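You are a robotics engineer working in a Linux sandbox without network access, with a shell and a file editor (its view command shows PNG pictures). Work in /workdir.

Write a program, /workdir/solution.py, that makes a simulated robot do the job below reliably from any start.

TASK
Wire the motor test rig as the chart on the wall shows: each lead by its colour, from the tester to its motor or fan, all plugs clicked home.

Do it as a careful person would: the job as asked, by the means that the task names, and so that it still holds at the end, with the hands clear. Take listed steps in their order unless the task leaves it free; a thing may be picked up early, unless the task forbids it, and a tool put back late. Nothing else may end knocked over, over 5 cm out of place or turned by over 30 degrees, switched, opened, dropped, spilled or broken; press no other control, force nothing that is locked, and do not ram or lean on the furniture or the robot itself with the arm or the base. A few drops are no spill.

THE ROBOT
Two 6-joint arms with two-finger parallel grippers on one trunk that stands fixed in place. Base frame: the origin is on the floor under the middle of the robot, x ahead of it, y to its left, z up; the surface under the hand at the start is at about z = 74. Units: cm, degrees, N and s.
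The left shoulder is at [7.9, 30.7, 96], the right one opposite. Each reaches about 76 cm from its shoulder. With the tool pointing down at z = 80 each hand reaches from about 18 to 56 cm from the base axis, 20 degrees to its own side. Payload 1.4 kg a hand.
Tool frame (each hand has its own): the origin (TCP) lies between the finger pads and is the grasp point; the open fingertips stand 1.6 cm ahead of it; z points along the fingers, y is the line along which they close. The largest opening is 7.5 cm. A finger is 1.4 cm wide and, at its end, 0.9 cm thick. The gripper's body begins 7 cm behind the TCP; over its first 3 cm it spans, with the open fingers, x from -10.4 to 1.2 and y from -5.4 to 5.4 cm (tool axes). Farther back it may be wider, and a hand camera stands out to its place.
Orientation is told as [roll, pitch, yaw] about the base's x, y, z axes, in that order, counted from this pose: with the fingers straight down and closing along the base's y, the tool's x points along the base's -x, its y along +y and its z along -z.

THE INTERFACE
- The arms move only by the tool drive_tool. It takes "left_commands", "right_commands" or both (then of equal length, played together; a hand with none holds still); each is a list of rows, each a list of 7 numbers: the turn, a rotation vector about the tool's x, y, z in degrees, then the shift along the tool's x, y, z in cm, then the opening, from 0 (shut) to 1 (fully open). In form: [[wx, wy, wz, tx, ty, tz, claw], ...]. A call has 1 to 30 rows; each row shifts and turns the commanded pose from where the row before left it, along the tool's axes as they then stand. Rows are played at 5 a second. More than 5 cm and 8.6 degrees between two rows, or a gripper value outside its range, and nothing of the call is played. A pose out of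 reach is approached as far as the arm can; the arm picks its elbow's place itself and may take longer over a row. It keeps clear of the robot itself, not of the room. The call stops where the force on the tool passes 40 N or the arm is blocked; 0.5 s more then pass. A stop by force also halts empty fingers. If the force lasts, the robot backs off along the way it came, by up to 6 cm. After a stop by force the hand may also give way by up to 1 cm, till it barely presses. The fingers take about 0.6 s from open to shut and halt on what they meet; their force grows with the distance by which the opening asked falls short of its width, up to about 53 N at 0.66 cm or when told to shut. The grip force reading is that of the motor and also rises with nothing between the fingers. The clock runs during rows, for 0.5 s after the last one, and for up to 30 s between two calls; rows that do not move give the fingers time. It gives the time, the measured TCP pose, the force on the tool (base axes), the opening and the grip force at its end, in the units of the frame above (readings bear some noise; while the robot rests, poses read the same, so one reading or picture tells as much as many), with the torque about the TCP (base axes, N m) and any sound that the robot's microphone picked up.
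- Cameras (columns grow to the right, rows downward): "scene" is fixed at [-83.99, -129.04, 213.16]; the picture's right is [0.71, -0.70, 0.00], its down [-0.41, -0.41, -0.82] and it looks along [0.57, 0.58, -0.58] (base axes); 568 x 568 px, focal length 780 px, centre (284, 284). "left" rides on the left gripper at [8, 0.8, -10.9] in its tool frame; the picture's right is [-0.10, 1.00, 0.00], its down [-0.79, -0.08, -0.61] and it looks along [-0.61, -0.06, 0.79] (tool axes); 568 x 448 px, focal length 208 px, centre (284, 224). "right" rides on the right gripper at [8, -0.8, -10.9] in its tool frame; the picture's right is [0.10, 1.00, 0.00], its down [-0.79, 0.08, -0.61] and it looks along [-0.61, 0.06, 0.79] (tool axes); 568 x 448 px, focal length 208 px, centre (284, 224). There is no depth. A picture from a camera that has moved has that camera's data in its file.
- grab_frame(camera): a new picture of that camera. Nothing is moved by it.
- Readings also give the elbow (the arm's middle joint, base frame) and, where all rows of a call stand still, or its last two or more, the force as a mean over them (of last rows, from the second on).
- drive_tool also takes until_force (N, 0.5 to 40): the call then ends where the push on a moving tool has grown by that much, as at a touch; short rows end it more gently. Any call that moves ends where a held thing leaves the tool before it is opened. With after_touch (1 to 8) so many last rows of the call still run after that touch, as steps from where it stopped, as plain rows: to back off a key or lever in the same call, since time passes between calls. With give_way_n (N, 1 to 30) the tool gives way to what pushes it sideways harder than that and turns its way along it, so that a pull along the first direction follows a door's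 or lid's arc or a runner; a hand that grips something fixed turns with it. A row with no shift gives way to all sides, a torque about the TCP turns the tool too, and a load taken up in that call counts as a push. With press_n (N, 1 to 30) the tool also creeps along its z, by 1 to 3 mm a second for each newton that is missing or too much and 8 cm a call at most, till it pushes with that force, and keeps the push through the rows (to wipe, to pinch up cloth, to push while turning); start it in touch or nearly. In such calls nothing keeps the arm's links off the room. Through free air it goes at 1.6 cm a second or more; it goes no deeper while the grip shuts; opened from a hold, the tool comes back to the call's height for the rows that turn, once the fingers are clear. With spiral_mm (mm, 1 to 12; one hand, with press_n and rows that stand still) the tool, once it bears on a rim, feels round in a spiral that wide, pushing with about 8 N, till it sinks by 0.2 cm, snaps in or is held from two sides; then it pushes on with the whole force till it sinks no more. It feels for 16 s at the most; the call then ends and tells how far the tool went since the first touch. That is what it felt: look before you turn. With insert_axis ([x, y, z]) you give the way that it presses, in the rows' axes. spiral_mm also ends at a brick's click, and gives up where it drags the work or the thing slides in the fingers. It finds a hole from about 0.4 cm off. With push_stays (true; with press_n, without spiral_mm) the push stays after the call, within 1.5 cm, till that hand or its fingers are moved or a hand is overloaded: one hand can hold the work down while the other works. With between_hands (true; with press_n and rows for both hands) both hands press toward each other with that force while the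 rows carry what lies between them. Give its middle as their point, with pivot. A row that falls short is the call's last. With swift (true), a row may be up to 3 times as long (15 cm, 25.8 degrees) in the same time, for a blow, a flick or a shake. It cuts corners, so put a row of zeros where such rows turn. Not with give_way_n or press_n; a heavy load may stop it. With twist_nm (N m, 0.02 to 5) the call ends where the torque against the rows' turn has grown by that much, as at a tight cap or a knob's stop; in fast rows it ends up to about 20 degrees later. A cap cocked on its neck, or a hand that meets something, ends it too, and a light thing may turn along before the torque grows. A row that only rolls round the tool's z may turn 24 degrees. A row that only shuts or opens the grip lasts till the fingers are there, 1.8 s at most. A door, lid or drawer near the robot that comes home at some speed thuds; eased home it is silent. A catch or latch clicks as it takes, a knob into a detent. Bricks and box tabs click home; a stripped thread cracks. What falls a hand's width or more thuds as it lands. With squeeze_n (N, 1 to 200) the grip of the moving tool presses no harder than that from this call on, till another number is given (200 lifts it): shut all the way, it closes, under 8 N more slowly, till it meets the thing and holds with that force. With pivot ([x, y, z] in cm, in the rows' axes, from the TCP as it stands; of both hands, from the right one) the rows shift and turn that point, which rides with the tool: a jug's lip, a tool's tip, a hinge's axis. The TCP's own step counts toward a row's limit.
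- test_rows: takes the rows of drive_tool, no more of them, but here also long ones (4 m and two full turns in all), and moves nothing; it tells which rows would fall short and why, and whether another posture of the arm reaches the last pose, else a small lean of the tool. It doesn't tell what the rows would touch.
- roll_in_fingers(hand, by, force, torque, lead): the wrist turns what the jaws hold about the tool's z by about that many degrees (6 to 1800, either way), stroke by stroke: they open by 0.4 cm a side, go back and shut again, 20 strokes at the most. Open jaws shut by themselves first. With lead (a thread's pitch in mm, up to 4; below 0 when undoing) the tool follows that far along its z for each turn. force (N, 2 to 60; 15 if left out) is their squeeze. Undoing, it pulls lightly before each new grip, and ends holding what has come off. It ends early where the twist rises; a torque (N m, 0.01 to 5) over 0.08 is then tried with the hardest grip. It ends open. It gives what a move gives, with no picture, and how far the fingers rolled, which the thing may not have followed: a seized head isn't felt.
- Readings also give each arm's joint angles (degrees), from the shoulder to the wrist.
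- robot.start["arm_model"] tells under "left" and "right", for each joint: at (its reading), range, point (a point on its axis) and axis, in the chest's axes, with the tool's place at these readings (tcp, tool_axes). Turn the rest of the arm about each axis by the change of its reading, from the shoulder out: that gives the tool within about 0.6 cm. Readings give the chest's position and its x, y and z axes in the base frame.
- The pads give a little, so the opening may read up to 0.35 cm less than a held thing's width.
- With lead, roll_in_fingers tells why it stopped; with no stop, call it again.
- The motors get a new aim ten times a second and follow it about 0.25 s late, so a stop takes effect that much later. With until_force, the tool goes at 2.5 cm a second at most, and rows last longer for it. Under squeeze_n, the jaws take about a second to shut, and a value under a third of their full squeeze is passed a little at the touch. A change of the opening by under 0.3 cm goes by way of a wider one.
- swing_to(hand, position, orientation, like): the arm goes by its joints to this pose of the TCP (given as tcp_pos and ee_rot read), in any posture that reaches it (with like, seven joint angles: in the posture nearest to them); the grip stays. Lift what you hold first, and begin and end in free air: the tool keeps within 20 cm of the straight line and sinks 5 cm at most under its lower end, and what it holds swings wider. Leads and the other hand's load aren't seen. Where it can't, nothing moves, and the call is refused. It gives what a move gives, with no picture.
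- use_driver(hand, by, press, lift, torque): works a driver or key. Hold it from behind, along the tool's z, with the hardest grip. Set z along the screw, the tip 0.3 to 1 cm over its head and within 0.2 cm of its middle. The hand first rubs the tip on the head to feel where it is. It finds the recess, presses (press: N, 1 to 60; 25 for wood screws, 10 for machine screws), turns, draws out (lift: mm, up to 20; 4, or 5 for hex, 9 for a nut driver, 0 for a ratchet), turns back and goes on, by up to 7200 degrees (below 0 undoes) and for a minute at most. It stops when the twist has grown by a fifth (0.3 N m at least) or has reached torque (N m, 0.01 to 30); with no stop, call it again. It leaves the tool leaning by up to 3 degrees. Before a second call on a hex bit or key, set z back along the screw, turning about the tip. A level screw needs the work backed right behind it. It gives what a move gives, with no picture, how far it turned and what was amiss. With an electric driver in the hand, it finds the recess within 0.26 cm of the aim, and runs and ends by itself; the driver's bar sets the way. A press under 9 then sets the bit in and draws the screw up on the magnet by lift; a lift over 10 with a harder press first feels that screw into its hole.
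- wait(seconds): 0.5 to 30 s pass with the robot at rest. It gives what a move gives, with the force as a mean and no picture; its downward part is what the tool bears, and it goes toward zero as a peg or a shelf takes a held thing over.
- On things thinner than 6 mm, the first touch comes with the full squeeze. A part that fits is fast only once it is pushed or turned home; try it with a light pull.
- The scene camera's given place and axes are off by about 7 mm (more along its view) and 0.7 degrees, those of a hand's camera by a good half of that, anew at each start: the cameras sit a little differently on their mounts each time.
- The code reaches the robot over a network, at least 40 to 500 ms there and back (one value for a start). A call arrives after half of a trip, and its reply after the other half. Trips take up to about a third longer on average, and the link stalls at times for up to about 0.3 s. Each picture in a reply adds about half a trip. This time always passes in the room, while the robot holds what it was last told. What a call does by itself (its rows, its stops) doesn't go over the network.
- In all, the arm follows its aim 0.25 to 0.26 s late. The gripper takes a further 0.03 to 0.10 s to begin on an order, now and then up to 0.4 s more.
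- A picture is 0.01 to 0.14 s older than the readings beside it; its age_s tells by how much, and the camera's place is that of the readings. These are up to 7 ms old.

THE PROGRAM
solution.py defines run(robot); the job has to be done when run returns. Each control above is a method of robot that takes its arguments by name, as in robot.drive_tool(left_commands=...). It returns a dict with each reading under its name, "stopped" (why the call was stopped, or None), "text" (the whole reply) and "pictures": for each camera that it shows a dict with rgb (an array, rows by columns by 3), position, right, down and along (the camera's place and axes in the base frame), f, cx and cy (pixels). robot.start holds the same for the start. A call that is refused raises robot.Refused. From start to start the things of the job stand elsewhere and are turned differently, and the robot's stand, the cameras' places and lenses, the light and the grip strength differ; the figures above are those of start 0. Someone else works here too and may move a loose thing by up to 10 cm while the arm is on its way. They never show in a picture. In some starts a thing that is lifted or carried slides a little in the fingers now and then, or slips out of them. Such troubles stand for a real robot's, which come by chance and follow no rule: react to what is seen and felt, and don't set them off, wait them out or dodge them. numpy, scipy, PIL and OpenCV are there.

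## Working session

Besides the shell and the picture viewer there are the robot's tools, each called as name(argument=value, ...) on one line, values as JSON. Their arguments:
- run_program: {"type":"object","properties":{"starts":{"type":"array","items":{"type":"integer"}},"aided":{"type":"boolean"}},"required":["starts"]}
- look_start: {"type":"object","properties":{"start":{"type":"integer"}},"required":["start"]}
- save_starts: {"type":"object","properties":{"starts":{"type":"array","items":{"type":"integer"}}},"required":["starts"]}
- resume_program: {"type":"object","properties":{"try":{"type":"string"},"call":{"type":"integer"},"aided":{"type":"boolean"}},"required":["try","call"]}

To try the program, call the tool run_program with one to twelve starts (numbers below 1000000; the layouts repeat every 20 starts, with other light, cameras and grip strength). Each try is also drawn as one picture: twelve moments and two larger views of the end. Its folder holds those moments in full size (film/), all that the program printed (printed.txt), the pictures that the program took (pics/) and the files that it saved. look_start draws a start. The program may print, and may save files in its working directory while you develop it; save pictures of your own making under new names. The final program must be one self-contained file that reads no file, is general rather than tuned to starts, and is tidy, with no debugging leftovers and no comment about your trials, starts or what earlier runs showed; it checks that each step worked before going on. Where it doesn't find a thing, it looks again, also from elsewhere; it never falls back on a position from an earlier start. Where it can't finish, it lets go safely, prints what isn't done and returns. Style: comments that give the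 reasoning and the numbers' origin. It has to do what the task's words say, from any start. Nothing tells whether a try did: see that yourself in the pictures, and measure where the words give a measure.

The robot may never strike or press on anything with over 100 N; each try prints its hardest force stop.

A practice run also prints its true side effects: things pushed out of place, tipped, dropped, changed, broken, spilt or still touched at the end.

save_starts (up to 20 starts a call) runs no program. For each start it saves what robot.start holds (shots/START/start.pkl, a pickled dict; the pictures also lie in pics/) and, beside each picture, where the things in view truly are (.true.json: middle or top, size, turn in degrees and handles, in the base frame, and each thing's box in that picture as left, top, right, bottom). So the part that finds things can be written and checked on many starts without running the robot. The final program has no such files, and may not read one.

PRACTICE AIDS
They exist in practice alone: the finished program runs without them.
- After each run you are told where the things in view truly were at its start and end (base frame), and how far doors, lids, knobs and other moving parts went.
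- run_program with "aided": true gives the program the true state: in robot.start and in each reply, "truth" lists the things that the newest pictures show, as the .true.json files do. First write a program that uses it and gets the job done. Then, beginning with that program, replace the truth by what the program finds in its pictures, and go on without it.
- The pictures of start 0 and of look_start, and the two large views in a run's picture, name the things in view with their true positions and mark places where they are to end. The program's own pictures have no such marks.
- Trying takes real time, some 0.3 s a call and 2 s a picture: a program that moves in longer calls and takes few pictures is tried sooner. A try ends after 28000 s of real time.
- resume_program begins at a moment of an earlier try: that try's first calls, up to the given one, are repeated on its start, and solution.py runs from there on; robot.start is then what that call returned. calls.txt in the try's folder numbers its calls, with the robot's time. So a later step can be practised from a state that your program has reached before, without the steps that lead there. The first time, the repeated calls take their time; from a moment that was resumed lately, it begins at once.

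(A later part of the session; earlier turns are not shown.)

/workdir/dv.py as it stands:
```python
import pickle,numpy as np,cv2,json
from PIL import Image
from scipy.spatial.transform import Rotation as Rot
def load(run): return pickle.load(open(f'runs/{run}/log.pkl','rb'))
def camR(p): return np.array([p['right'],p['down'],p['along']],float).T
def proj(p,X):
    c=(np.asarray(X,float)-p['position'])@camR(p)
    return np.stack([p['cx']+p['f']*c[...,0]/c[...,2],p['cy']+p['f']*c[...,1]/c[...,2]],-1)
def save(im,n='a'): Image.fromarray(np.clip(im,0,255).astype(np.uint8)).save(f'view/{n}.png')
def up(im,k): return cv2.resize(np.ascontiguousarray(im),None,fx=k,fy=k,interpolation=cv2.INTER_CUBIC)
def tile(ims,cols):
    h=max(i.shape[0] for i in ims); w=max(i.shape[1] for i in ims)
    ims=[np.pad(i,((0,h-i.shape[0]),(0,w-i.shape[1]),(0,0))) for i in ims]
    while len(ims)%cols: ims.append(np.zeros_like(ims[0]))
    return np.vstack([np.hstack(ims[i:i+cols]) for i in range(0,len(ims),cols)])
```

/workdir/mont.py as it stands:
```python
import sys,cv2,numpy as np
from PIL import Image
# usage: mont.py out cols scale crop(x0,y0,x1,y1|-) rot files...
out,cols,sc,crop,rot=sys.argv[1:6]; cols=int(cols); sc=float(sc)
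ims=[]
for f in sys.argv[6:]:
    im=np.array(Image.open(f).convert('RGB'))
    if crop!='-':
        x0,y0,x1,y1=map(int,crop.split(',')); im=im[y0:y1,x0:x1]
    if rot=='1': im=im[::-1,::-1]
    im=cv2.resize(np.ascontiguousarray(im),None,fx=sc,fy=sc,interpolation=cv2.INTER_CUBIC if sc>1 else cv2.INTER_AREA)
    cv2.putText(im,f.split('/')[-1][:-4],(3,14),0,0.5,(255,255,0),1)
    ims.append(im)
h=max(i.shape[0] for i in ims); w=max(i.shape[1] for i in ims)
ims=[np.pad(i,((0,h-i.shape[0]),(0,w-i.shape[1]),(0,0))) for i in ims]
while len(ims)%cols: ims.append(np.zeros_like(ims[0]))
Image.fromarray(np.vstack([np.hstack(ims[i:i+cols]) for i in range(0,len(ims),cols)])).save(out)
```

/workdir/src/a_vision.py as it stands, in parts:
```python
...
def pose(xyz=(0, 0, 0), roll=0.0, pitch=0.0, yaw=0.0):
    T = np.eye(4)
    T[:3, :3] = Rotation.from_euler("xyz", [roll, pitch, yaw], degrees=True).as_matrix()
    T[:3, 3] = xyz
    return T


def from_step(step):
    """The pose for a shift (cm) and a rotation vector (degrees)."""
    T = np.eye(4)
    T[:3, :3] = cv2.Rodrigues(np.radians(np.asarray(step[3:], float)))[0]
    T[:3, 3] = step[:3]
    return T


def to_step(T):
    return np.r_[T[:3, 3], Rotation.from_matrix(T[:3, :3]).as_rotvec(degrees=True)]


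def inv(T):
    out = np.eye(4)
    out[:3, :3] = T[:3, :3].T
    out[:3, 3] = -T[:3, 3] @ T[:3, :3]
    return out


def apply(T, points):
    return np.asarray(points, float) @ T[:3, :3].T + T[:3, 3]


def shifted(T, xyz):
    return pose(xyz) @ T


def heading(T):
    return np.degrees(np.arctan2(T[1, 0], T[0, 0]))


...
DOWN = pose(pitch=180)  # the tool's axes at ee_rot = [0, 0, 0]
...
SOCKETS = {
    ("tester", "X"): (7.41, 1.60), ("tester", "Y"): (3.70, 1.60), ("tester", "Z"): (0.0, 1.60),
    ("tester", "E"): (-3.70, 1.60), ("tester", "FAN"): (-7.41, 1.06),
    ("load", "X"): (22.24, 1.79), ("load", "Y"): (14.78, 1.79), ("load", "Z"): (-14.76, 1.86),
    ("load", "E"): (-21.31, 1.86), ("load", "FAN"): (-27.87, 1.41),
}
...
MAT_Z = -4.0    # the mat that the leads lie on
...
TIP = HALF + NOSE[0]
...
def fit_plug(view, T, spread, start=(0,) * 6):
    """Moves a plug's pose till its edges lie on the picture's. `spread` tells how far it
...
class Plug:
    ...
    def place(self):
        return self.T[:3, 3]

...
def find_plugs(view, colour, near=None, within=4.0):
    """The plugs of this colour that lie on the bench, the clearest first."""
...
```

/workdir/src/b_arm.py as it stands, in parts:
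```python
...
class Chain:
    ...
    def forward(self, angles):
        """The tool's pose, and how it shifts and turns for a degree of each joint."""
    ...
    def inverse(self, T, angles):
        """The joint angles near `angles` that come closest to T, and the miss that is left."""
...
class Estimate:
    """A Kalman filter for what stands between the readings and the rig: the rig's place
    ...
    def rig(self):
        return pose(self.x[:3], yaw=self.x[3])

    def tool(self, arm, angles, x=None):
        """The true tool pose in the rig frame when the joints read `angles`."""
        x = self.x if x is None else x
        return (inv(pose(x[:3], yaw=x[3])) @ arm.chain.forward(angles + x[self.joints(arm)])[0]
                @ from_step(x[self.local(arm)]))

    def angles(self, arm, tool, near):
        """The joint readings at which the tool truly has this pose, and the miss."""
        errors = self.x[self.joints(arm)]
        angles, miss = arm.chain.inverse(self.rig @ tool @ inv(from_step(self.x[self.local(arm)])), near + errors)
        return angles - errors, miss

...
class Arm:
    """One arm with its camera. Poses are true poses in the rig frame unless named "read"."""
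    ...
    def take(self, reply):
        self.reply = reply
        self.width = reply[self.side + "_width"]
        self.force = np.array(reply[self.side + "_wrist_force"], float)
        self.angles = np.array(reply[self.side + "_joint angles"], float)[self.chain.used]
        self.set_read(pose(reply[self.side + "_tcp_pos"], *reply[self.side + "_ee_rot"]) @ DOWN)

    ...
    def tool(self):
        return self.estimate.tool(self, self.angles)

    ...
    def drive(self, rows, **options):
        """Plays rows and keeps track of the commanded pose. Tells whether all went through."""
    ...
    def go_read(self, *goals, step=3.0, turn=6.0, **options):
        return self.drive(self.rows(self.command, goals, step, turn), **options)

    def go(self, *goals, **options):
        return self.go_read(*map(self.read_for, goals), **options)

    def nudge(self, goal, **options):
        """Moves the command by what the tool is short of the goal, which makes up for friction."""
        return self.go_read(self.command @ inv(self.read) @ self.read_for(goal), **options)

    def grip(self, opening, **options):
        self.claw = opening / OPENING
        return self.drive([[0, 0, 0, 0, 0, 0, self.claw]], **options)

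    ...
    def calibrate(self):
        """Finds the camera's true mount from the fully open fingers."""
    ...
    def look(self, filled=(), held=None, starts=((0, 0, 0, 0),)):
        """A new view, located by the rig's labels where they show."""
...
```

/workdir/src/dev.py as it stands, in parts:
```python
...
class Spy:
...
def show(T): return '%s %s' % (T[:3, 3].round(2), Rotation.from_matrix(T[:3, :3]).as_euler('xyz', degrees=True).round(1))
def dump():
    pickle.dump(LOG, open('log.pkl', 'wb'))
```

run_program(starts=[1], aided=true)

```text
start 1: the program ran to its end; ended at 73 s after 70 calls; force stops 0; side effects: none; picture: runs/006_start1/film.png
truly, at the start (base frame, cm): red lead middle [28.4, -16.9, 74.3]; red plug middle [35.8, -8.8, 74.6], turned -57.0 degrees; red plug middle [38.7, -13.2, 74.6], turned -57.0 degrees; green lead middle [33.8, 22.2, 74.4]; green plug middle [42.7, 28.9, 74.6], turned -63.0 degrees; green plug middle [44.1, 24.6, 74.6], turned -66.0 degrees; blue lead middle [35.1, -15.3, 74.5]; blue plug middle [45.2, -11.8, 74.6], turned -84.0 degrees; blue plug middle [45.7, -16.9, 74.6], turned -84.0 degrees; yellow lead middle [34.4, 16.2, 74.4]; yellow plug middle [44.9, 19.4, 74.6], turned -84.0 degrees; yellow plug middle [45.3, 14.3, 74.6], turned -87.0 degrees; white lead middle [31.6, -5.4, 74.3]; white plug middle [38.6, 3.0, 74.6], turned -54.0 degrees; white plug middle [41.7, -1.2, 74.6], turned -54.0 degrees
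truly, at the end (base frame, cm): red lead middle [28.4, -16.9, 74.3]; red plug middle [35.8, -8.8, 74.6], turned -57.0 degrees; red plug middle [38.7, -13.2, 74.6], turned -57.0 degrees; green lead middle [33.8, 22.2, 74.4]; green plug middle [42.7, 28.9, 74.6], turned -63.0 degrees; green plug middle [44.1, 24.6, 74.6], turned -66.0 degrees; blue lead middle [35.1, -15.3, 74.5]; blue plug middle [45.2, -11.8, 74.6], turned -84.0 degrees; blue plug middle [45.7, -16.9, 74.6], turned -84.0 degrees; yellow lead middle [34.4, 16.2, 74.4]; yellow plug middle [44.9, 19.4, 74.6], turned -84.0 degrees; yellow plug middle [45.3, 14.3, 74.6], turned -87.0 degrees; white lead middle [31.6, -5.4, 74.3]; white plug middle [38.6, 3.0, 74.6], turned -54.0 degrees; white plug middle [41.7, -1.2, 74.6], turned -54.0 degrees
tool got
   #44 look r ok tool [-2.02 -4.87  2.7 ] [  0.4 -39.8  -0.1] corr [-0.07  0.01 -0.02] [0.  0.  0.1]
PROBE -5 -40 2.7 [-2.02 -4.87  2.7 ] [  0.4 -39.8  -0.1] [-0.6  1.9  2.7]
   #45 look l ok tool [-6.   10.11  5.92] [  0.9 -28.9 -74.6] corr [-0.01 -0.    0.  ] [ 0. -0.  0.]
   #48 look r ok tool [-5.48 -5.13  3.97] [ -0.3 -40.    0.4] corr [ 0.05 -0.15 -0.14] [-0.2 -0.  -0.3]
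   #49 stopped in row 10 (right hand): the force on the tool changed by as much as was asked; the commanded pose now lies on the row's line, as far along as the tool got
   #50 look r ok tool [-3.17 -4.98  3.99] [ -0.3 -39.9   0.3] corr [-0.08  0.13  0.02] [0.  0.1 0.3]
PROBE -5 -40 4.2 [-3.17 -4.98  3.99] [ -0.3 -39.9   0.3] [ 1.6  1.  -0.4]
   #51 look l ok tool [-6.   10.11  5.92] [  0.9 -28.8 -74.6] corr [ 0. -0. -0.] [ 0. -0.  0.]
   #54 look r ok tool [-5.6  -4.94  0.27] [ -0.1 -40.    0.3] corr [-0.04  0.04 -0.01] [-0. -0.  0.]
   #55 stopped in row 11 (right hand): the force on the tool changed by as much as was asked; the commanded pose now lies on the row's line, as far along as the tool got
   #56 look r ok tool [-2.92 -5.   -0.12] [ -0.4 -39.5   0.6] corr [-0.07 -0.   -0.12] [-0.1  0.   0. ]
PROBE -5 -40 0 [-2.92 -5.   -0.12] [ -0.4 -39.5   0.6] [0.7 0.8 0.2]
   #57 look l ok tool [-6.   10.11  5.92] [  0.9 -28.8 -74.6] corr [-0.01  0.    0.  ] [ 0. -0.  0.]
   #60 look r ok tool [ -5.58 -15.01   1.27] [  0.5 -40.7  -0.7] corr [-0.1  -0.02  0.15] [ 0.2 -0.2 -0.1]
   #61 stopped in row 11 (right hand): the force on the tool changed by as much as was asked; the commanded pose now lies on the row's line, as far along as the tool got
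   #62 look r ok tool [ -2.95 -14.73   1.13] [  0.6 -40.5  -0.4] corr [-0.08  0.09 -0.04] [-0.  -0.1  0.3]
PROBE -14.76 -40 1.2 [ -2.95 -14.73   1.13] [  0.6 -40.5  -0.4] [-0.1  0.5  0.2]
   #63 look l ok tool [-6.   10.11  5.92] [  0.9 -28.8 -74.6] corr [ 0.   -0.    0.01] [ 0. -0.  0.]
   #66 look r ok tool [ -5.44 -14.91   1.12] [ -0.1 -49.9   0.1] corr [ 0.03 -0.12 -0.12] [-0.2  0.2 -0.1]
   #67 stopped in row 12 (right hand): the force on the tool changed by as much as was asked; the commanded pose now lies on the row's line, as far along as the tool got
   #68 look r ok tool [ -2.62 -14.62   1.11] [ -0.4 -49.8   0.7] corr [-0.09  0.16 -0.05] [-0.1 -0.1  0.3]
PROBE -14.76 -50 1.2 [ -2.62 -14.62   1.11] [ -0.4 -49.8   0.7] [ 1.2  0.4 -0.8]
   #69 look l ok tool [-6.   10.11  5.92] [  0.9 -28.8 -74.6] corr [ 0. -0. -0.] [ 0. -0.  0.]
```

```bash
cd /workdir && grep -E "PROBE|NOT" runs/006_start1/printed.txt; P=runs/006_start1/pics; ls $P/*left.png | tr '\n' ' '; python3 mont.py view/a.png 3 1.0 - 1 $(ls $P/*left.png | tail -9)
```

```text
PROBE -5 -40 1.2 [-2.94 -4.91  1.  ] [ -0.2 -39.6   0.5] [ 0.7  0.5 -0.5]
PROBE -5 -30 1.2 [-3.15 -4.96  1.06] [ -0.1 -29.7  -0. ] [1.6 1.5 0.2]
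PROBE -5 -50 1.2 [-2.56 -4.84  1.24] [  0.2 -50.2   0.2] [-0.3  1.1 -0.2]
PROBE -5 -60 1.2 [-1.92 -4.76  1.3 ] [ -0.2 -60.7   0.4] [-0.7  0.7  1.9]
PROBE -5 -40 2.7 [-2.02 -4.87  2.7 ] [  0.4 -39.8  -0.1] [-0.6  1.9  2.7]
PROBE -5 -40 4.2 [-3.17 -4.98  3.99] [ -0.3 -39.9   0.3] [ 1.6  1.  -0.4]
PROBE -5 -40 0 [-2.92 -5.   -0.12] [ -0.4 -39.5   0.6] [0.7 0.8 0.2]
PROBE -14.76 -40 1.2 [ -2.95 -14.73   1.13] [  0.6 -40.5  -0.4] [-0.1  0.5  0.2]
PROBE -14.76 -50 1.2 [ -2.62 -14.62   1.11] [ -0.4 -49.8   0.7] [ 1.2  0.4 -0.8]
runs/006_start1/pics/000_left.png runs/006_start1/pics/013_left.png runs/006_start1/pics/015_left.png runs/006_start1/pics/018_left.png runs/006_start1/pics/025_left.png runs/006_start1/pics/032_left.png runs/006_start1/pics/039_left.png runs/006_start1/pics/046_left.png runs/006_start1/pics/053_left.png runs/006_start1/pics/060_left.png runs/006_start1/pics/067_left.png runs/006_start1/pics/074_left.png runs/006_start1/pics/081_left.png 
```

View /workdir/view/a.png

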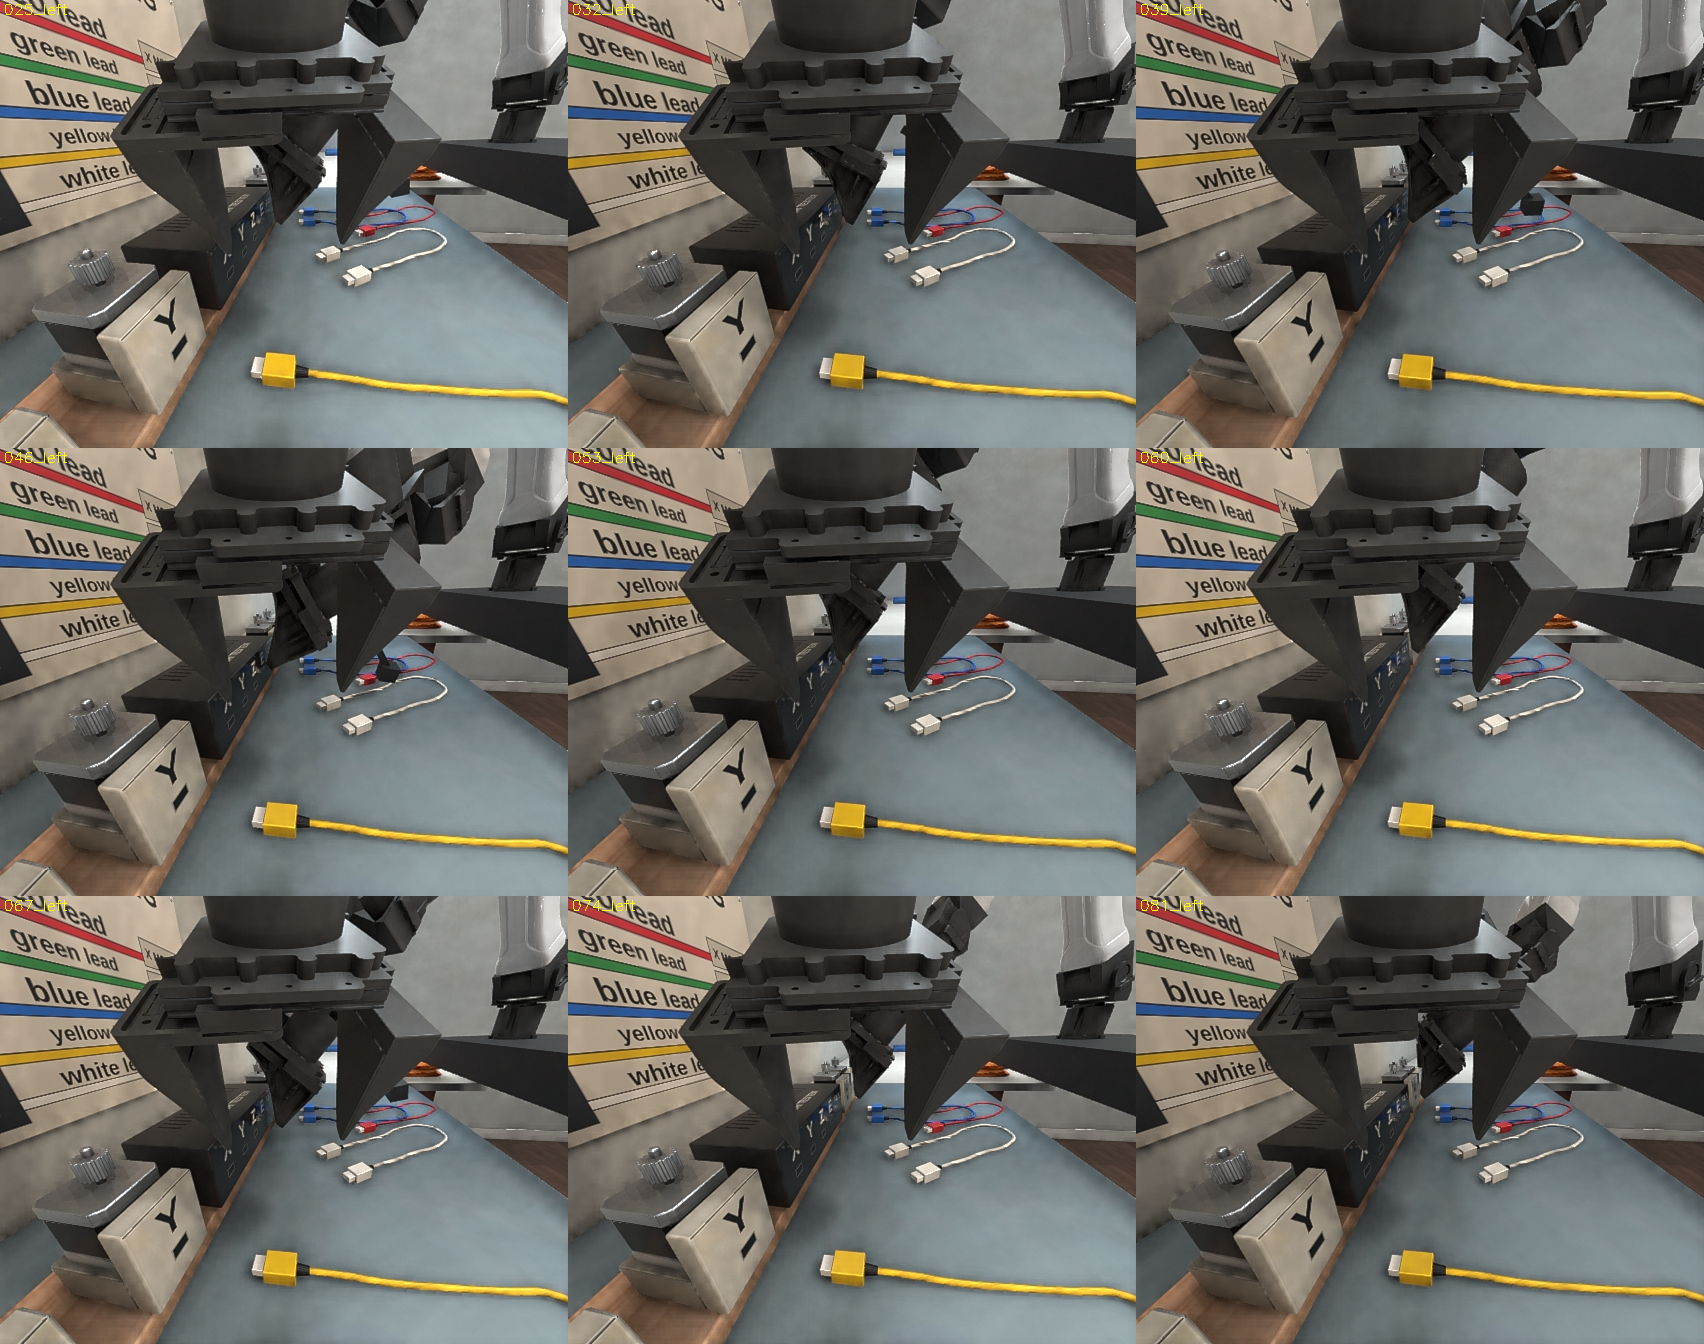

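```bash
cd /workdir && cat > k1.py <<'E'
exec(open('src/a_vision.py').read()); exec(open('src/b_arm.py').read())
from dv import *
np.set_printoptions(suppress=True,linewidth=200,precision=2)
L=load('005_start1'); s=pickle.load(open('shots/1/start.pkl','rb'))
class Rb: start=s
a=Arm(Rb,'right',Estimate()); cmd=a.read
D=[];
for l in L:
    if l['name']=='drive_tool' and 'right_commands' in l['kw']:
        for row in l['kw']['right_commands']: cmd=cmd@from_step(row[3:6]+row[:3])
        a.take(l['r'])
        if l['r']['stopped'] or 'out of reach' in l['r']['text']: cmd=a.read; print('resync',l['n']); continue
        qc,_=a.chain.inverse(cmd,a.angles); T,J=a.chain.forward(a.angles)
        Jm=np.vstack([J[:3]/100*180/np.pi,J[3:]])
        w=np.r_[a.force,l['r']['right_ft_torque']]
        tau=Jm.T@w
        D.append((l['n'],a.angles-qc,tau))
        if l['n']<45 or l['n']>95: print(l['n'],(a.angles-qc),tau,w)
dq=np.array([d[1] for d in D]); tau=np.array([d[2] for d in D])
for j in range(6):
    p=np.polyfit(np.radians(dq[:,j]),tau[:,j],1); print(j,p,np.std(tau[:,j]-np.polyval(p,np.radians(dq[:,j]))),np.std(tau[:,j]))
E
python3 k1.py
```

```text
2 [ 0.01 -0.15  0.08  0.17 -0.02  0.21] [-0.05 -0.53 -1.21 -0.71  0.02  0.01] [ 2.6   1.2   1.8   0.02 -0.01  0.05]
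5 [-0.22  0.13 -0.   -0.02 -0.38 -0.42] [ 0.06 -0.03 -0.9  -0.75 -0.04  0.06] [2.7  1.9  0.1  0.   0.04 0.03]
7 [-0.03 -0.21  0.22 -0.29  0.13  0.13] [ 0.41  0.23  0.96  0.73 -0.18 -0.02] [-3.2  -0.6  -0.2   0.   -0.02 -0.01]
9 [-0.01 -0.08  0.17 -0.18  0.05  0.27] [ 0.07 -0.06 -0.36 -0.31 -0.04  0.04] [ 0.9   0.8  -0.1   0.01 -0.02  0.  ]
10 [-0.09 -0.28  0.03  0.18  0.11  0.33] [ 0.05 -0.36 -0.27 -0.08  0.01 -0.03] [ 0.1   0.1   1.   -0.04  0.05  0.02]
12 [-0.05 -0.16  0.08  0.11  0.07  0.31] [-0.18 -0.53 -0.48 -0.18  0.1  -0.1 ] [ 0.7  -0.4   1.3  -0.05  0.06  0.07]
14 [-0.19 -0.23  0.16  0.31 -0.14  0.08] [ 0.23 -0.53  0.04  0.08 -0.06  0.04] [-1.4   0.2   2.1   0.    0.05 -0.03]
16 [-0.19 -0.28  0.13  0.38 -0.14  0.08] [-0.04  0.5   0.57  0.26  0.   -0.02] [-0.8  -0.4  -0.9   0.01 -0.03  0.01]
18 [-0.05  0.35  0.34 -0.6  -0.08 -0.07] [ 0.17  0.61  0.12 -0.05 -0.11  0.03] [ 0.9   0.7  -2.1   0.02 -0.04  0.01]
20 [-0.12 -0.31  0.22 -0.05 -0.26 -0.24] [-0.05  0.23  0.91  0.51  0.06 -0.09] [-2.4  -1.2   0.5  -0.02 -0.03  0.03]
22 [-0.09 -0.36  0.52 -0.37 -0.1   0.01] [ 0.1   0.58  1.52  0.84 -0.03 -0.05] [-3.9  -1.3   0.2   0.02 -0.02  0.  ]
24 [-0.1  -0.23  0.32  0.45 -0.38  0.14] [-0.33  0.3   1.15  0.7   0.12 -0.06] [-2.9  -1.9   0.7   0.03  0.03 -0.01]
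26 [-0.03 -0.05  0.08  1.11  0.01  0.28] [ 0.3  -0.07 -0.39 -0.23 -0.15  0.03] [ 0.9   1.   -0.3   0.02  0.02  0.03]
27 [ 0.   -0.31  0.39  1.5   0.02  0.34] [ 0.26  0.33  1.8   1.01 -0.06  0.  ] [-5.8  -1.6   1.2   0.1  -0.14 -0.02]
29 [ 0.04 -0.3   0.4   2.2   0.14  0.48] [ 0.33 -0.43  2.06  1.34  0.12 -0.04] [-8.5  -2.3   4.   -0.01 -0.21 -0.09]
31 [ 0.18 -0.32  0.49  2.81  0.18  0.6 ] [ 0.58 -0.06  2.64  1.64  0.05 -0.03] [-9.9  -2.2   3.6  -0.03 -0.25 -0.11]
33 [ 0.26 -0.25  0.45  3.57 -0.04  0.62] [ 1.05  0.15  2.58  1.58 -0.12  0.02] [-9.7  -1.    2.9  -0.05 -0.26 -0.12]
35 [ 0.19 -0.43  0.5   4.4  -0.5   0.64] [ 1.54 -1.83  1.07  0.99 -0.17  0.12] [-9.5   0.4   7.   -0.07 -0.34 -0.18]
37 [ 0.23 -0.34  0.49  5.11 -0.72  0.77] [ 1.66 -1.56  1.32  1.18 -0.22  0.1 ] [-9.7   0.6   6.7  -0.12 -0.25 -0.18]
39 [ 0.28 -0.46  0.65  5.69 -0.81  0.78] [ 1.66 -2.48  2.83  2.11  0.11  0.14] [-17.7   -2.1   10.8   -0.08  -0.94  -0.33]
42 [ 0.18 -0.3   0.38  5.27 -0.78  0.75] [ 2.28 -1.91  0.63  0.78 -0.32  0.13] [-8.7   2.5   6.8  -0.26 -0.32 -0.2 ]
43 [ 0.29 -0.27  0.45  4.82 -1.67  0.6 ] [ 2.38 -2.64  0.8   0.93 -0.17  0.13] [-11.3    1.8    9.    -0.31  -0.61  -0.27]
44 [-0.09  0.06  0.11 -0.36 -0.07 -0.35] [ 0.14 -0.4  -1.28 -0.84 -0.08  0.12] [ 3.    1.8   0.    0.04 -0.04 -0.02]
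96 [-0.11 -0.43  0.38  0.36 -0.28  0.25] [-0.2   0.03  0.49  0.28  0.09 -0.05] [-1.5  -0.9   0.5   0.02 -0.04  0.02]
98 [-0.06 -0.28  0.44  0.67 -0.34  0.11] [-0.09  0.21  1.63  0.99  0.11 -0.05] [-5.2  -1.4   1.5   0.   -0.08 -0.03]
100 [ 0.02 -0.07 -0.03  2.26 -0.97 -0.03] [ 0.94 -0.53  0.47  0.38 -0.28 -0.04] [-3.5   1.2   2.3  -0.03 -0.1   0.08]
101 [ 0.09 -0.31  0.39  2.47 -1.04  0.09] [ 0.43 -0.1   1.68  1.06 -0.14 -0.08] [-6.4  -0.7   2.5   0.05 -0.13  0.08]
103 [ 0.07 -0.3   0.57  2.87 -1.22  0.02] [ 0.98 -0.11  1.92  1.19 -0.34 -0.03] [-7.7   0.3   2.8   0.07 -0.2   0.08]
105 [ 0.09 -0.4   0.47  3.88 -1.34  0.  ] [ 1.51 -0.58  1.86  1.25 -0.51 -0.02] [-8.9   1.2   4.2   0.06 -0.25  0.11]
107 [ 0.1  -0.38  0.42  4.71 -1.51 -0.11] [ 0.67 -0.33  2.56  1.66 -0.23 -0.09] [-10.3   -1.1    4.3    0.12  -0.29   0.1 ]
109 [ 0.2  -0.32  0.61  5.1  -1.47 -0.01] [ 1.23  0.1   3.11  1.93 -0.42 -0.07] [-11.6   -0.1    3.7    0.09  -0.32   0.11]
111 [ 0.17 -0.16  0.24  6.29 -1.75 -0.24] [ 1.05 -0.49  3.5   2.36 -0.35 -0.12] [-14.2   -1.2    6.2    0.14  -0.36   0.14]
113 [ 0.26 -0.29  0.22  7.16 -1.73 -0.14] [ 1.89 -1.9   2.87  2.08 -0.58 -0.08] [-16.2    0.2    9.2    0.19  -0.81   0.19]
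116 [ 0.19 -0.19  0.23  6.32 -1.74 -0.22] [ 1.03 -2.18  0.4   0.71 -0.27 -0.11] [-7.1   0.4   7.5   0.03 -0.26  0.15]
117 [ 0.14 -0.34  0.65  5.65 -2.07 -0.66] [ 1.59 -0.71  2.08  1.5  -0.52 -0.1 ] [-9.9   1.    5.1   0.03 -0.23  0.17]
118 [-0.53  0.26  0.07 -0.58 -0.59 -0.4 ] [-0.1  -0.03 -0.68 -0.52  0.02  0.  ] [ 2.4   0.3  -0.6   0.02 -0.01  0.03]
0 [198.34   0.43] 0.5364644158425547 0.8405840632735295
1 [125.12   0.25] 0.9750848784293286 1.1408365380634704
2 [133.2    0.05] 0.9776340107264304 1.1358520807305608
3 [14.04  0.27] 0.6144348727703068 0.8060603705619315
4 [13.9   0.03] 0.11538635831254124 0.2164739377712451
5 [ 6.34 -0.03] 0.06685036426925613 0.0773059538283607
```

```bash
cd /workdir && cat > exp3.py <<'E'
def tp(robot,est,colour,near):
    c=[(np.linalg.norm(apply(inv(est.rig),t['centre'])-near),t) for t in robot.truth if t['name']==colour+' plug']
    if not c: return ''
    t=min(c,key=lambda a:a[0])[1]
    return 'TRUE %s yaw %.0f tilt %s'%(t['centre'],t['yaw']+90-est.x[3],t.get('tilt'))
def run(robot):
    robot=Spy(robot)
    try: main(robot)
    finally: dump()
K=np.array([200,200,200,18,14,10.])
def pushing(a,goal,point,force):
    q,_=a.estimate.angles(a,goal,a.angles); T,J=a.chain.forward(q)
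    F=a.estimate.rig[:3,:3]@force
    tau=J[:3].T@F/100*180/np.pi+J[3:].T@np.cross(T[:3,:3]@point,F)/100
    return a.chain.forward(q+np.degrees(tau/K))[0]
def main(robot):
    est=Estimate(); L,R=Arm(robot,'left',est),Arm(robot,'right',est)
    L.go_read(pose((27,46,100))@DOWN)
    a=R
    a.go_read(pose((32,-14,96),pitch=-10)@DOWN); print(a.calibrate())
    a.go_read(pose((33,-12,95),pitch=-30)@DOWN)
    a.look(starts=[(dx,0,0,w) for w in (0,-8,8) for dx in (0,-4,4)]); print(est.x)
    a.go(pose((-15,-12,12),pitch=-10)@DOWN); v=a.look()
    P={c:find_plugs(v,c) for c in ('blue','red')}
    a.grip(2)
    a.go(pose((-7,-27,5),pitch=-40)@DOWN)
    for pitch in (-47,-55,-62):
        a.go(pose((-7,-27,2),pitch=pitch)@DOWN); a.look()
        a.go(pose((-7,-27,-2.9),pitch=pitch)@DOWN,step=0.4,until_force=8); a.look()
        print('MAT',pitch,show(a.tool@DOWN),a.force,a.reply['right_ft_torque'])
        a.go(shifted(a.tool,(0,0,4)))
    a.go(pose((-10,-20,6),pitch=-45)@DOWN)
    L.go_read(pose((32,22,96),pitch=-10)@DOWN); print(L.calibrate())
    L.go(pose((-14,20,12),pitch=-30)@DOWN); L.look()
    L.go(pose((-5,2,5),pitch=-35,yaw=-75)@DOWN); L.look()
    GR=pose((-1.75,0,1.1),pitch=-47)@DOWN
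    filled=[]
    for c,p,s in (('blue',P['blue'][0],('load','Z')),('red',P['red'][0],('load','E'))):
        a.grip(3.4)
        flat=lambda p:pose((*p.place[:2],MAT_Z+.6),yaw=heading(p.T))
        a.go(shifted(flat(p)@GR,(0,0,8)),shifted(flat(p)@GR,(0,0,4)))
        for h in (1.5,0):
            v=a.look(filled); p=find_plugs(v,c,p.place)[0]; print('plug',show(p.T),round(p.score,2),tp(robot,est,c,p.place))
            a.nudge(shifted(flat(p)@GR,(0,0,h)),step=1)
        v=a.look(filled)
        T,fit=fit_plug(v,flat(p),[.2,.2,.2,1,1,3]); print('open',show(T),fit,show(GR@inv(a.tool)@T)); held0=inv(a.tool)@T
        a.grip(0); print('width',a.width,a.reply['right_grasp_force'],a.force)
        e=GR@held0; held0=inv(GR)@pose((e[0,3],0,e[2,3]),pitch=to_step(e)[4])
        a.go(shifted(a.tool,(0,0,5)))
        held=held0
        goal=lambda d:pose((-TIP-d,SOCKETS[s][0],0))@inv(held)
        def see(tag):
            nonlocal held
            v=a.look(filled,held); T,fit=fit_plug(v,a.tool@held0,[.1,.1,.2,1,3,1]); held=inv(a.tool)@T
            print(tag,'tip',apply(T,(TIP,0,0))-(0,SOCKETS[s][0],0),show(T),round(fit,2),'held',show(GR@held),'F',a.force,tp(robot,est,c,T[:3,3]))
        for d in (3,1,.4):
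            see('go'); (a.go if d==3 else a.nudge)(goal(d))
        see('near'); L.look()
        tip=apply(held,(TIP,0,0))
        if c=='blue':
            for d,F in ((0,0),(-.2,2),(-.4,5),(-.6,10),(-.8,15),(-.8,20)):
                a.go_read(pushing(a,goal(d),tip,(F,0,0)),step=.5,turn=1.5); see('push %s %s'%(d,F))
                if F in (5,20): L.look()
        else:
            a.drive([[0,0,0,0,0,0,0]]*3,press_n=15,spiral_mm=4,insert_axis=(inv(a.tool)[:3,0]).tolist()); see('spiral'); L.look()
        a.command=a.command
        a.go(a.tool); see('relaxed')
        a.grip(2.4); a.go(shifted(a.tool,(-1.5,0,3)),shifted(a.tool,(-6,0,8))); filled.append(s)
        v=a.look(filled); print(tp(robot,est,c,(0,SOCKETS[s][0],0))); L.look()
E
cat src/a_vision.py src/b_arm.py src/dev.py exp3.py > solution.py
```

```text
(no output)
```

run_program(starts=[1], aided=true)

```text
start 1: the program crashed; ended at 75 s after 75 calls; force stops 0; side effects: rig blue lead is still touched; picture: runs/007_start1/film.png
truly, at the start (base frame, cm): red lead middle [28.4, -16.9, 74.3]; red plug middle [35.8, -8.8, 74.6], turned -57.0 degrees; red plug middle [38.7, -13.2, 74.6], turned -57.0 degrees; green lead middle [33.8, 22.2, 74.4]; green plug middle [42.7, 28.9, 74.6], turned -63.0 degrees; green plug middle [44.1, 24.6, 74.6], turned -66.0 degrees; blue lead middle [35.1, -15.3, 74.5]; blue plug middle [45.2, -11.8, 74.6], turned -84.0 degrees; blue plug middle [45.7, -16.9, 74.6], turned -84.0 degrees; yellow lead middle [34.4, 16.2, 74.4]; yellow plug middle [44.9, 19.4, 74.6], turned -84.0 degrees; yellow plug middle [45.3, 14.3, 74.6], turned -87.0 degrees; white lead middle [31.6, -5.4, 74.3]; white plug middle [38.6, 3.0, 74.6], turned -54.0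 degrees; white plug middle [41.7, -1.2, 74.6], turned -54.0 degrees
truly, at the end (base frame, cm): red lead middle [28.4, -16.9, 74.3]; red plug middle [35.8, -8.8, 74.6], turned -57.0 degrees; red plug middle [38.7, -13.2, 74.6], turned -57.0 degrees; green lead middle [33.8, 22.2, 74.4]; green plug middle [42.7, 28.9, 74.6], turned -63.0 degrees; green plug middle [44.1, 24.6, 74.6], turned -66.0 degrees; blue lead middle [37.6, -14.5, 75.5]; blue plug middle [45.2, -11.7, 74.6], turned -88.0 degrees; blue plug middle [49.5, -13.5, 78.1], turned -90.0 degrees; yellow lead middle [34.4, 16.2, 74.4]; yellow plug middle [44.9, 19.4, 74.6], turned -84.0 degrees; yellow plug middle [45.3, 14.3, 74.6], turned -87.0 degrees; white lead middle [31.6, -5.4, 74.3]; white plug middle [38.6, 3.0, 74.6], turned -54.0 degrees; white plug middle [41.7, -1.2, 74.6], turned -54.0 degrees
3.5, 78.1] yaw 1 tilt 87
   #57 look l ok tool [-5.62  2.24  4.78] [  0.7 -33.6 -74.9] corr [-0.01 -0.02 -0.01] [ 0.1 -0.   0. ]
   #59 look r ok tool [ -3.05 -14.78   1.19] [  0.2 -43.6  -0. ] corr [-0.16  0.04 -0.16] [-0.   0.1  0.1]
push -0.6 10 tip [0.49 0.04 0.03] [ -1.41 -14.73   0.03] [0.3 0.1 0.2] 0.58 held [-0.04  0.05  0.04] [ 0.2 -3.3  0.1] F [-7.9 -0.1 -2.4] TRUE [49.3, -13.5, 78.1] yaw 1 tilt 87
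   #61 look r ok tool [ -2.89 -14.79   1.24] [  0.3 -42.7  -0. ] corr [-0.17  0.05 -0.17] [-0.1  0.2  0.2]
push -0.8 15 tip [0.65 0.04 0.01] [ -1.25 -14.73   0.05] [0.2 1.  0.3] 0.52 held [-0.02  0.05  0.03] [-0.  -3.3  0.1] F [-9.4  1.6 -3.4] TRUE [49.5, -13.5, 78.1] yaw 1 tilt 86
   #63 look r ok tool [ -2.81 -14.78   1.24] [  0.5 -42.7  -0.4] corr [-0.17  0.04 -0.21] [-0.   0.2  0.2]
push -0.8 20 tip [0.76 0.03 0.03] [ -1.14 -14.73   0.04] [0.6 0.3 0. ] 0.55 held [-0.    0.04  0.03] [ 0.2 -4.   0.1] F [-16.    2.6  -6.5] TRUE [49.5, -13.5, 78.1] yaw 1 tilt 86
   #64 look l ok tool [-5.64  2.22  4.77] [  0.7 -33.5 -74.9] corr [-0.02 -0.02 -0.  ] [ 0.1 -0.   0. ]
   #66 look r NOT LOCATED tool [ -3.31 -14.51   0.93] [  0.8 -41.8  -0.2] corr [-0.02  0.01 -0.03] [-0.  -0.  -0.1]
relaxed tip [ 0.23  0.33 -0.33] [ -1.67 -14.44  -0.29] [0.6 1.2 0.4] 0.56 held [-0.01  0.05  0.04] [-0. -4.  0.] F [ 1.1  0.9 -1.6] TRUE [49.5, -13.5, 78.1] yaw 0 tilt 86
   #69 look r ok tool [ -8.86 -14.76   9.04] [  0.1 -42.6  -0.5] corr [ 0.38 -0.14  0.26] [-0.1 -0.6 -0.7]
TRUE [49.5, -13.5, 78.1] yaw 0 tilt 86
   #70 look l ok tool [-5.63  2.21  4.76] [  0.8 -33.5 -74.9] corr [ 0.   -0.01 -0.01] [ 0. -0.  0.]
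   #73 look r ok tool [-14.07 -15.43   1.54] [  0.  -47.   32.6] corr [-0.07 -0.06 -0.07] [ 0.  -0.1  0.1]
plug [-11.82 -14.04  -3.82] [-0.8 -1.5 32.3] 0.22 TRUE [38.7, -13.2, 74.6] yaw 34 tilt 90
   #75 look r ok tool [-13.18 -15.1   -0.83] [  0.1 -46.8  32.4] corr [ 0.05 -0.22 -0.12] [-0.  -0.  -0.2]
Traceback (most recent call last):
  File "solution.py", line 818, in run
    try: main(robot)
         ~~~~^^^^^^^
  File "solution.py", line 853, in main
    v=a.look(filled); p=find_plugs(v,c,p.place)[0]; print('plug',show(p.T),round(p.score,2),tp(robot,est,c,p.place))
                        ~~~~~~~~~~~~~~~~~~~~~~~^^^
IndexError: list index out of range
```

```bash
cd /workdir && grep -v " look " runs/007_start1/printed.txt | cut -c1-330
```

```text
True
[52.25  0.84 78.06 -0.91  0.    0.    0.    0.    0.    0.    0.    0.    0.    0.    0.    0.    0.03  0.25  0.34 -1.14  0.49 -0.16  0.01 -0.    0.01 -0.   -0.04 -0.  ]
   #13 stopped in row 13 (right hand): the force on the tool changed by as much as was asked; the commanded pose now lies on the row's line, as far along as the tool got
MAT -47 [ -6.93 -27.01  -2.53] [ -0.2 -47.1   0.2] [-2.8 -0.6  2.9] [-0.01, 0.0, -0.03]
   #18 stopped in row 12 (right hand): the force on the tool changed by as much as was asked; the commanded pose now lies on the row's line, as far along as the tool got
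MAT -55 [ -7.07 -26.84  -2.68] [ -0.1 -55.2   0.1] [-2.9  0.   1.8] [-0.01, -0.04, -0.05]
   #23 stopped in row 10 (right hand): the force on the tool changed by as much as was asked; the commanded pose now lies on the row's line, as far along as the tool got
MAT -62 [ -7.11 -26.98  -1.25] [  0.5 -61.6  -0.4] [-1.7  1.2 10.8] [-0.04, 1.78, -0.03]
True
plug [ -4.96 -18.2   -3.62] [-0.6 -1.5  4.3] 0.3 TRUE [45.7, -16.9, 74.6] yaw 7 tilt 90
plug [ -4.94 -18.2   -3.55] [ 1.5 -3.1  4.1] 0.12 TRUE [45.7, -16.9, 74.6] yaw 7 tilt 90
open [ -4.93 -18.19  -3.52] [-0.1 -1.6  5.1] 0.5953683200367798 [-0.    0.11  0.01] [ 0.  -2.   0.7]
width 1.48 58.7 [0.  0.3 0.9]
go tip [-3.19 -3.31  1.27] [ -5.08 -18.22   1.2 ] [ 0.2 -2.3  4.5] 0.56 held [0.03 0.03 0.02] [ 0.2 -2.6  0. ] F [ 0.9 -0.6 -1.7] TRUE [45.6, -17.0, 79.3] yaw 5 tilt 90
go tip [-3.07  0.08 -0.12] [ -4.97 -14.71  -0.14] [-0.4 -0.6  0.7] 0.59 held [0.   0.05 0.04] [-0.1 -3.3  0.2] F [-1.7 -1.8  1. ] TRUE [45.7, -13.5, 77.9] yaw 1 tilt 88
go tip [-0.88 -0.05  0.05] [ -2.78 -14.79   0.05] [-0.3  0.1 -0.6] 0.56 held [-0.03  0.05  0.03] [-0.3 -2.9 -0. ] F [-3.3 -2.3  0.5] TRUE [48.0, -13.6, 78.1] yaw 0 tilt 88
near tip [-0.47  0.02 -0.01] [ -2.37 -14.74  -0.01] [ 0.7  0.  -0.2] 0.61 held [-0.01  0.05  0.03] [ 0.2 -3.4  0.1] F [-2.5 -1.6  0.5] TRUE [48.3, -13.5, 78.1] yaw 0 tilt 87
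push 0 0 tip [-0.07 -0.   -0.1 ] [ -1.97 -14.75  -0.1 ] [ 0.  -0.1 -0.4] 0.58 held [-0.02  0.05  0.03] [-0.1 -3.3 -0. ] F [-1.2 -1.7  0.5] TRUE [48.7, -13.5, 78.0] yaw 0 tilt 88
push -0.2 2 tip [0.23 0.04 0.05] [ -1.67 -14.71   0.02] [ 0.3 -0.9 -0.1] 0.59 held [-0.02  0.05  0.04] [ 0.  -3.8 -0. ] F [-2.6 -0.2 -1.5] TRUE [49.0, -13.5, 78.1] yaw 0 tilt 88
push -0.4 5 tip [0.38 0.02 0.  ] [ -1.52 -14.75   0.05] [0.2 1.2 0.1] 0.57 held [-0.03  0.05  0.04] [ 0.2 -2.8 -0.1] F [-5.4 -0.2 -0.7] TRUE [49.2, -13.5, 78.1] yaw 1 tilt 87
push -0.6 10 tip [0.49 0.04 0.03] [ -1.41 -14.73   0.03] [0.3 0.1 0.2] 0.58 held [-0.04  0.05  0.04] [ 0.2 -3.3  0.1] F [-7.9 -0.1 -2.4] TRUE [49.3, -13.5, 78.1] yaw 1 tilt 87
push -0.8 15 tip [0.65 0.04 0.01] [ -1.25 -14.73   0.05] [0.2 1.  0.3] 0.52 held [-0.02  0.05  0.03] [-0.  -3.3  0.1] F [-9.4  1.6 -3.4] TRUE [49.5, -13.5, 78.1] yaw 1 tilt 86
push -0.8 20 tip [0.76 0.03 0.03] [ -1.14 -14.73   0.04] [0.6 0.3 0. ] 0.55 held [-0.    0.04  0.03] [ 0.2 -4.   0.1] F [-16.    2.6  -6.5] TRUE [49.5, -13.5, 78.1] yaw 1 tilt 86
relaxed tip [ 0.23  0.33 -0.33] [ -1.67 -14.44  -0.29] [0.6 1.2 0.4] 0.56 held [-0.01  0.05  0.04] [-0. -4.  0.] F [ 1.1  0.9 -1.6] TRUE [49.5, -13.5, 78.1] yaw 0 tilt 86
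TRUE [49.5, -13.5, 78.1] yaw 0 tilt 86
plug [-11.82 -14.04  -3.82] [-0.8 -1.5 32.3] 0.22 TRUE [38.7, -13.2, 74.6] yaw 34 tilt 90
Traceback (most recent call last):
  File "solution.py", line 818, in run
    try: main(robot)
         ~~~~^^^^^^^
  File "solution.py", line 853, in main
    v=a.look(filled); p=find_plugs(v,c,p.place)[0]; print('plug',show(p.T),round(p.score,2),tp(robot,est,c,p.place))
                        ~~~~~~~~~~~~~~~~~~~~~~~^^^
IndexError: list index out of range
```

```bash
cd /workdir && python3 - <<'E'
from dv import *
L=load('007_start1')
for l in L:
    if l['n'] in (60,62): print(l['n'],l['name'],list(l['r'].keys())); print(l['r']['text'])
print([t for t in L[68]['r']['truth'] if 'blue' in t['name']])
E
P=runs/007_start1/pics; ls $P/*left.png | tr '\n' ' '; python3 mont.py view/a.png 2 4 200,180,400,300 1 $(ls $P/*left.png | tail -4)
```

```text
60 drive_tool ['stopped', 'text', 't', 'left_tcp_pos', 'left_ee_rot', 'left_wrist_force', 'left_ft_torque', 'left_width', 'left_grasp_force', 'left_joint angles', 'left_elbow', 'right_tcp_pos', 'right_ee_rot', 'right_wrist_force', 'right_ft_torque', 'right_width', 'right_grasp_force', 'right_joint angles', 'right_elbow', "right joints allow a turn about the tool's z of", 'chest position', 'chest axes', 'truth']
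t: 61.9
left_tcp_pos: [45.87, 3.83, 82.51]
left_ee_rot: [-3.5, -31.5, -73.5]
left_wrist_force: [-0.5, 0.6, -0.1]
left_ft_torque: [0.04, -0.04, -0.02]
left_width: 7.51
left_grasp_force: 0.0
left_joint angles: [28.2, 40.3, 0.0, 87.4, 31.5, 65.5, -41.8]
left_elbow: [22.95, 21.05, 116.33]
right_tcp_pos: [48.82, -13.54, 79.55]
right_ee_rot: [0.5, -42.6, -2.0]
right_wrist_force: [-9.4, 1.6, -3.4]
right_ft_torque: [0.01, 0.35, 0.1]
right_width: 1.48
right_grasp_force: 59.3
right_joint angles: [25.5, 32.2, 0.0, 116.7, -8.4, 107.7, 20.9]
right_elbow: [20.5, -22.88, 118.35]
right joints allow a turn about the tool's z of: [90.0, -140.0]
chest position: [-0.02, -0.01, 96.0]
chest axes: [[1.0, 0.0, 0.0002], [0.0, 1.0, 0.0], [-0.0002, 0.0, 1.0]]
62 drive_tool ['stopped', 'text', 't', 'left_tcp_pos', 'left_ee_rot', 'left_wrist_force', 'left_ft_torque', 'left_width', 'left_grasp_force', 'left_joint angles', 'left_elbow', 'right_tcp_pos', 'right_ee_rot', 'right_wrist_force', 'right_ft_torque', 'right_width', 'right_grasp_force', 'right_joint angles', 'right_elbow', "right joints allow a turn about the tool's z of", 'chest position', 'chest axes', 'truth']
t: 63.9
left_tcp_pos: [45.86, 3.83, 82.5]
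left_ee_rot: [-3.5, -31.5, -73.5]
left_wrist_force: [0.7, 0.2, 0.2]
left_ft_torque: [-0.02, 0.0, 0.02]
left_width: 7.51
left_grasp_force: 0.0
left_joint angles: [28.2, 40.3, 0.0, 87.4, 31.5, 65.5, -41.8]
left_elbow: [22.95, 21.05, 116.33]
right_tcp_pos: [49.05, -13.57, 79.67]
right_ee_rot: [0.8, -42.8, -2.6]
right_wrist_force: [-16.0, 2.6, -6.5]
right_ft_torque: [-0.05, -0.18, -0.05]
right_width: 1.48
right_grasp_force: 59.5
right_joint angles: [25.3, 32.2, 0.0, 116.3, -8.1, 107.8, 21.1]
right_elbow: [20.5, -22.88, 118.35]
right joints allow a turn about the tool's z of: [90.0, -140.0]
chest position: [-0.03, -0.01, 96.0]
chest axes: [[1.0, 0.0, 0.0002], [0.0, 1.0, 0.0], [-0.0002, 0.0, 1.0]]
[{'name': 'blue lead', 'centre': [37.6, -14.5, 75.5], 'corners': [[30.6, -14.5, 74.3], [33.2, -18.9, 74.9], [47.8, -13.5, 78.2], [43.5, -11.8, 74.6]], 'top_z': 78.3}, {'name': 'blue plug', 'centre': [45.2, -11.7, 74.6], 'size': [1.6, 1.2, 3.9], 'yaw': -88.0, 'tilt': 90, 'foot_top_z': [74.0, 75.2]}, {'name': 'blue plug', 'centre': [49.5, -13.5, 78.1], 'size': [1.6, 1.2, 3.9], 'yaw': -91.0, 'tilt': 86, 'foot_top_z': [77.4, 78.9]}]
runs/007_start1/pics/000_left.png runs/007_start1/pics/034_left.png runs/007_start1/pics/037_left.png runs/007_start1/pics/039_left.png runs/007_start1/pics/059_left.png runs/007_start1/pics/067_left.png runs/007_start1/pics/075_left.png runs/007_start1/pics/081_left.png 
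```

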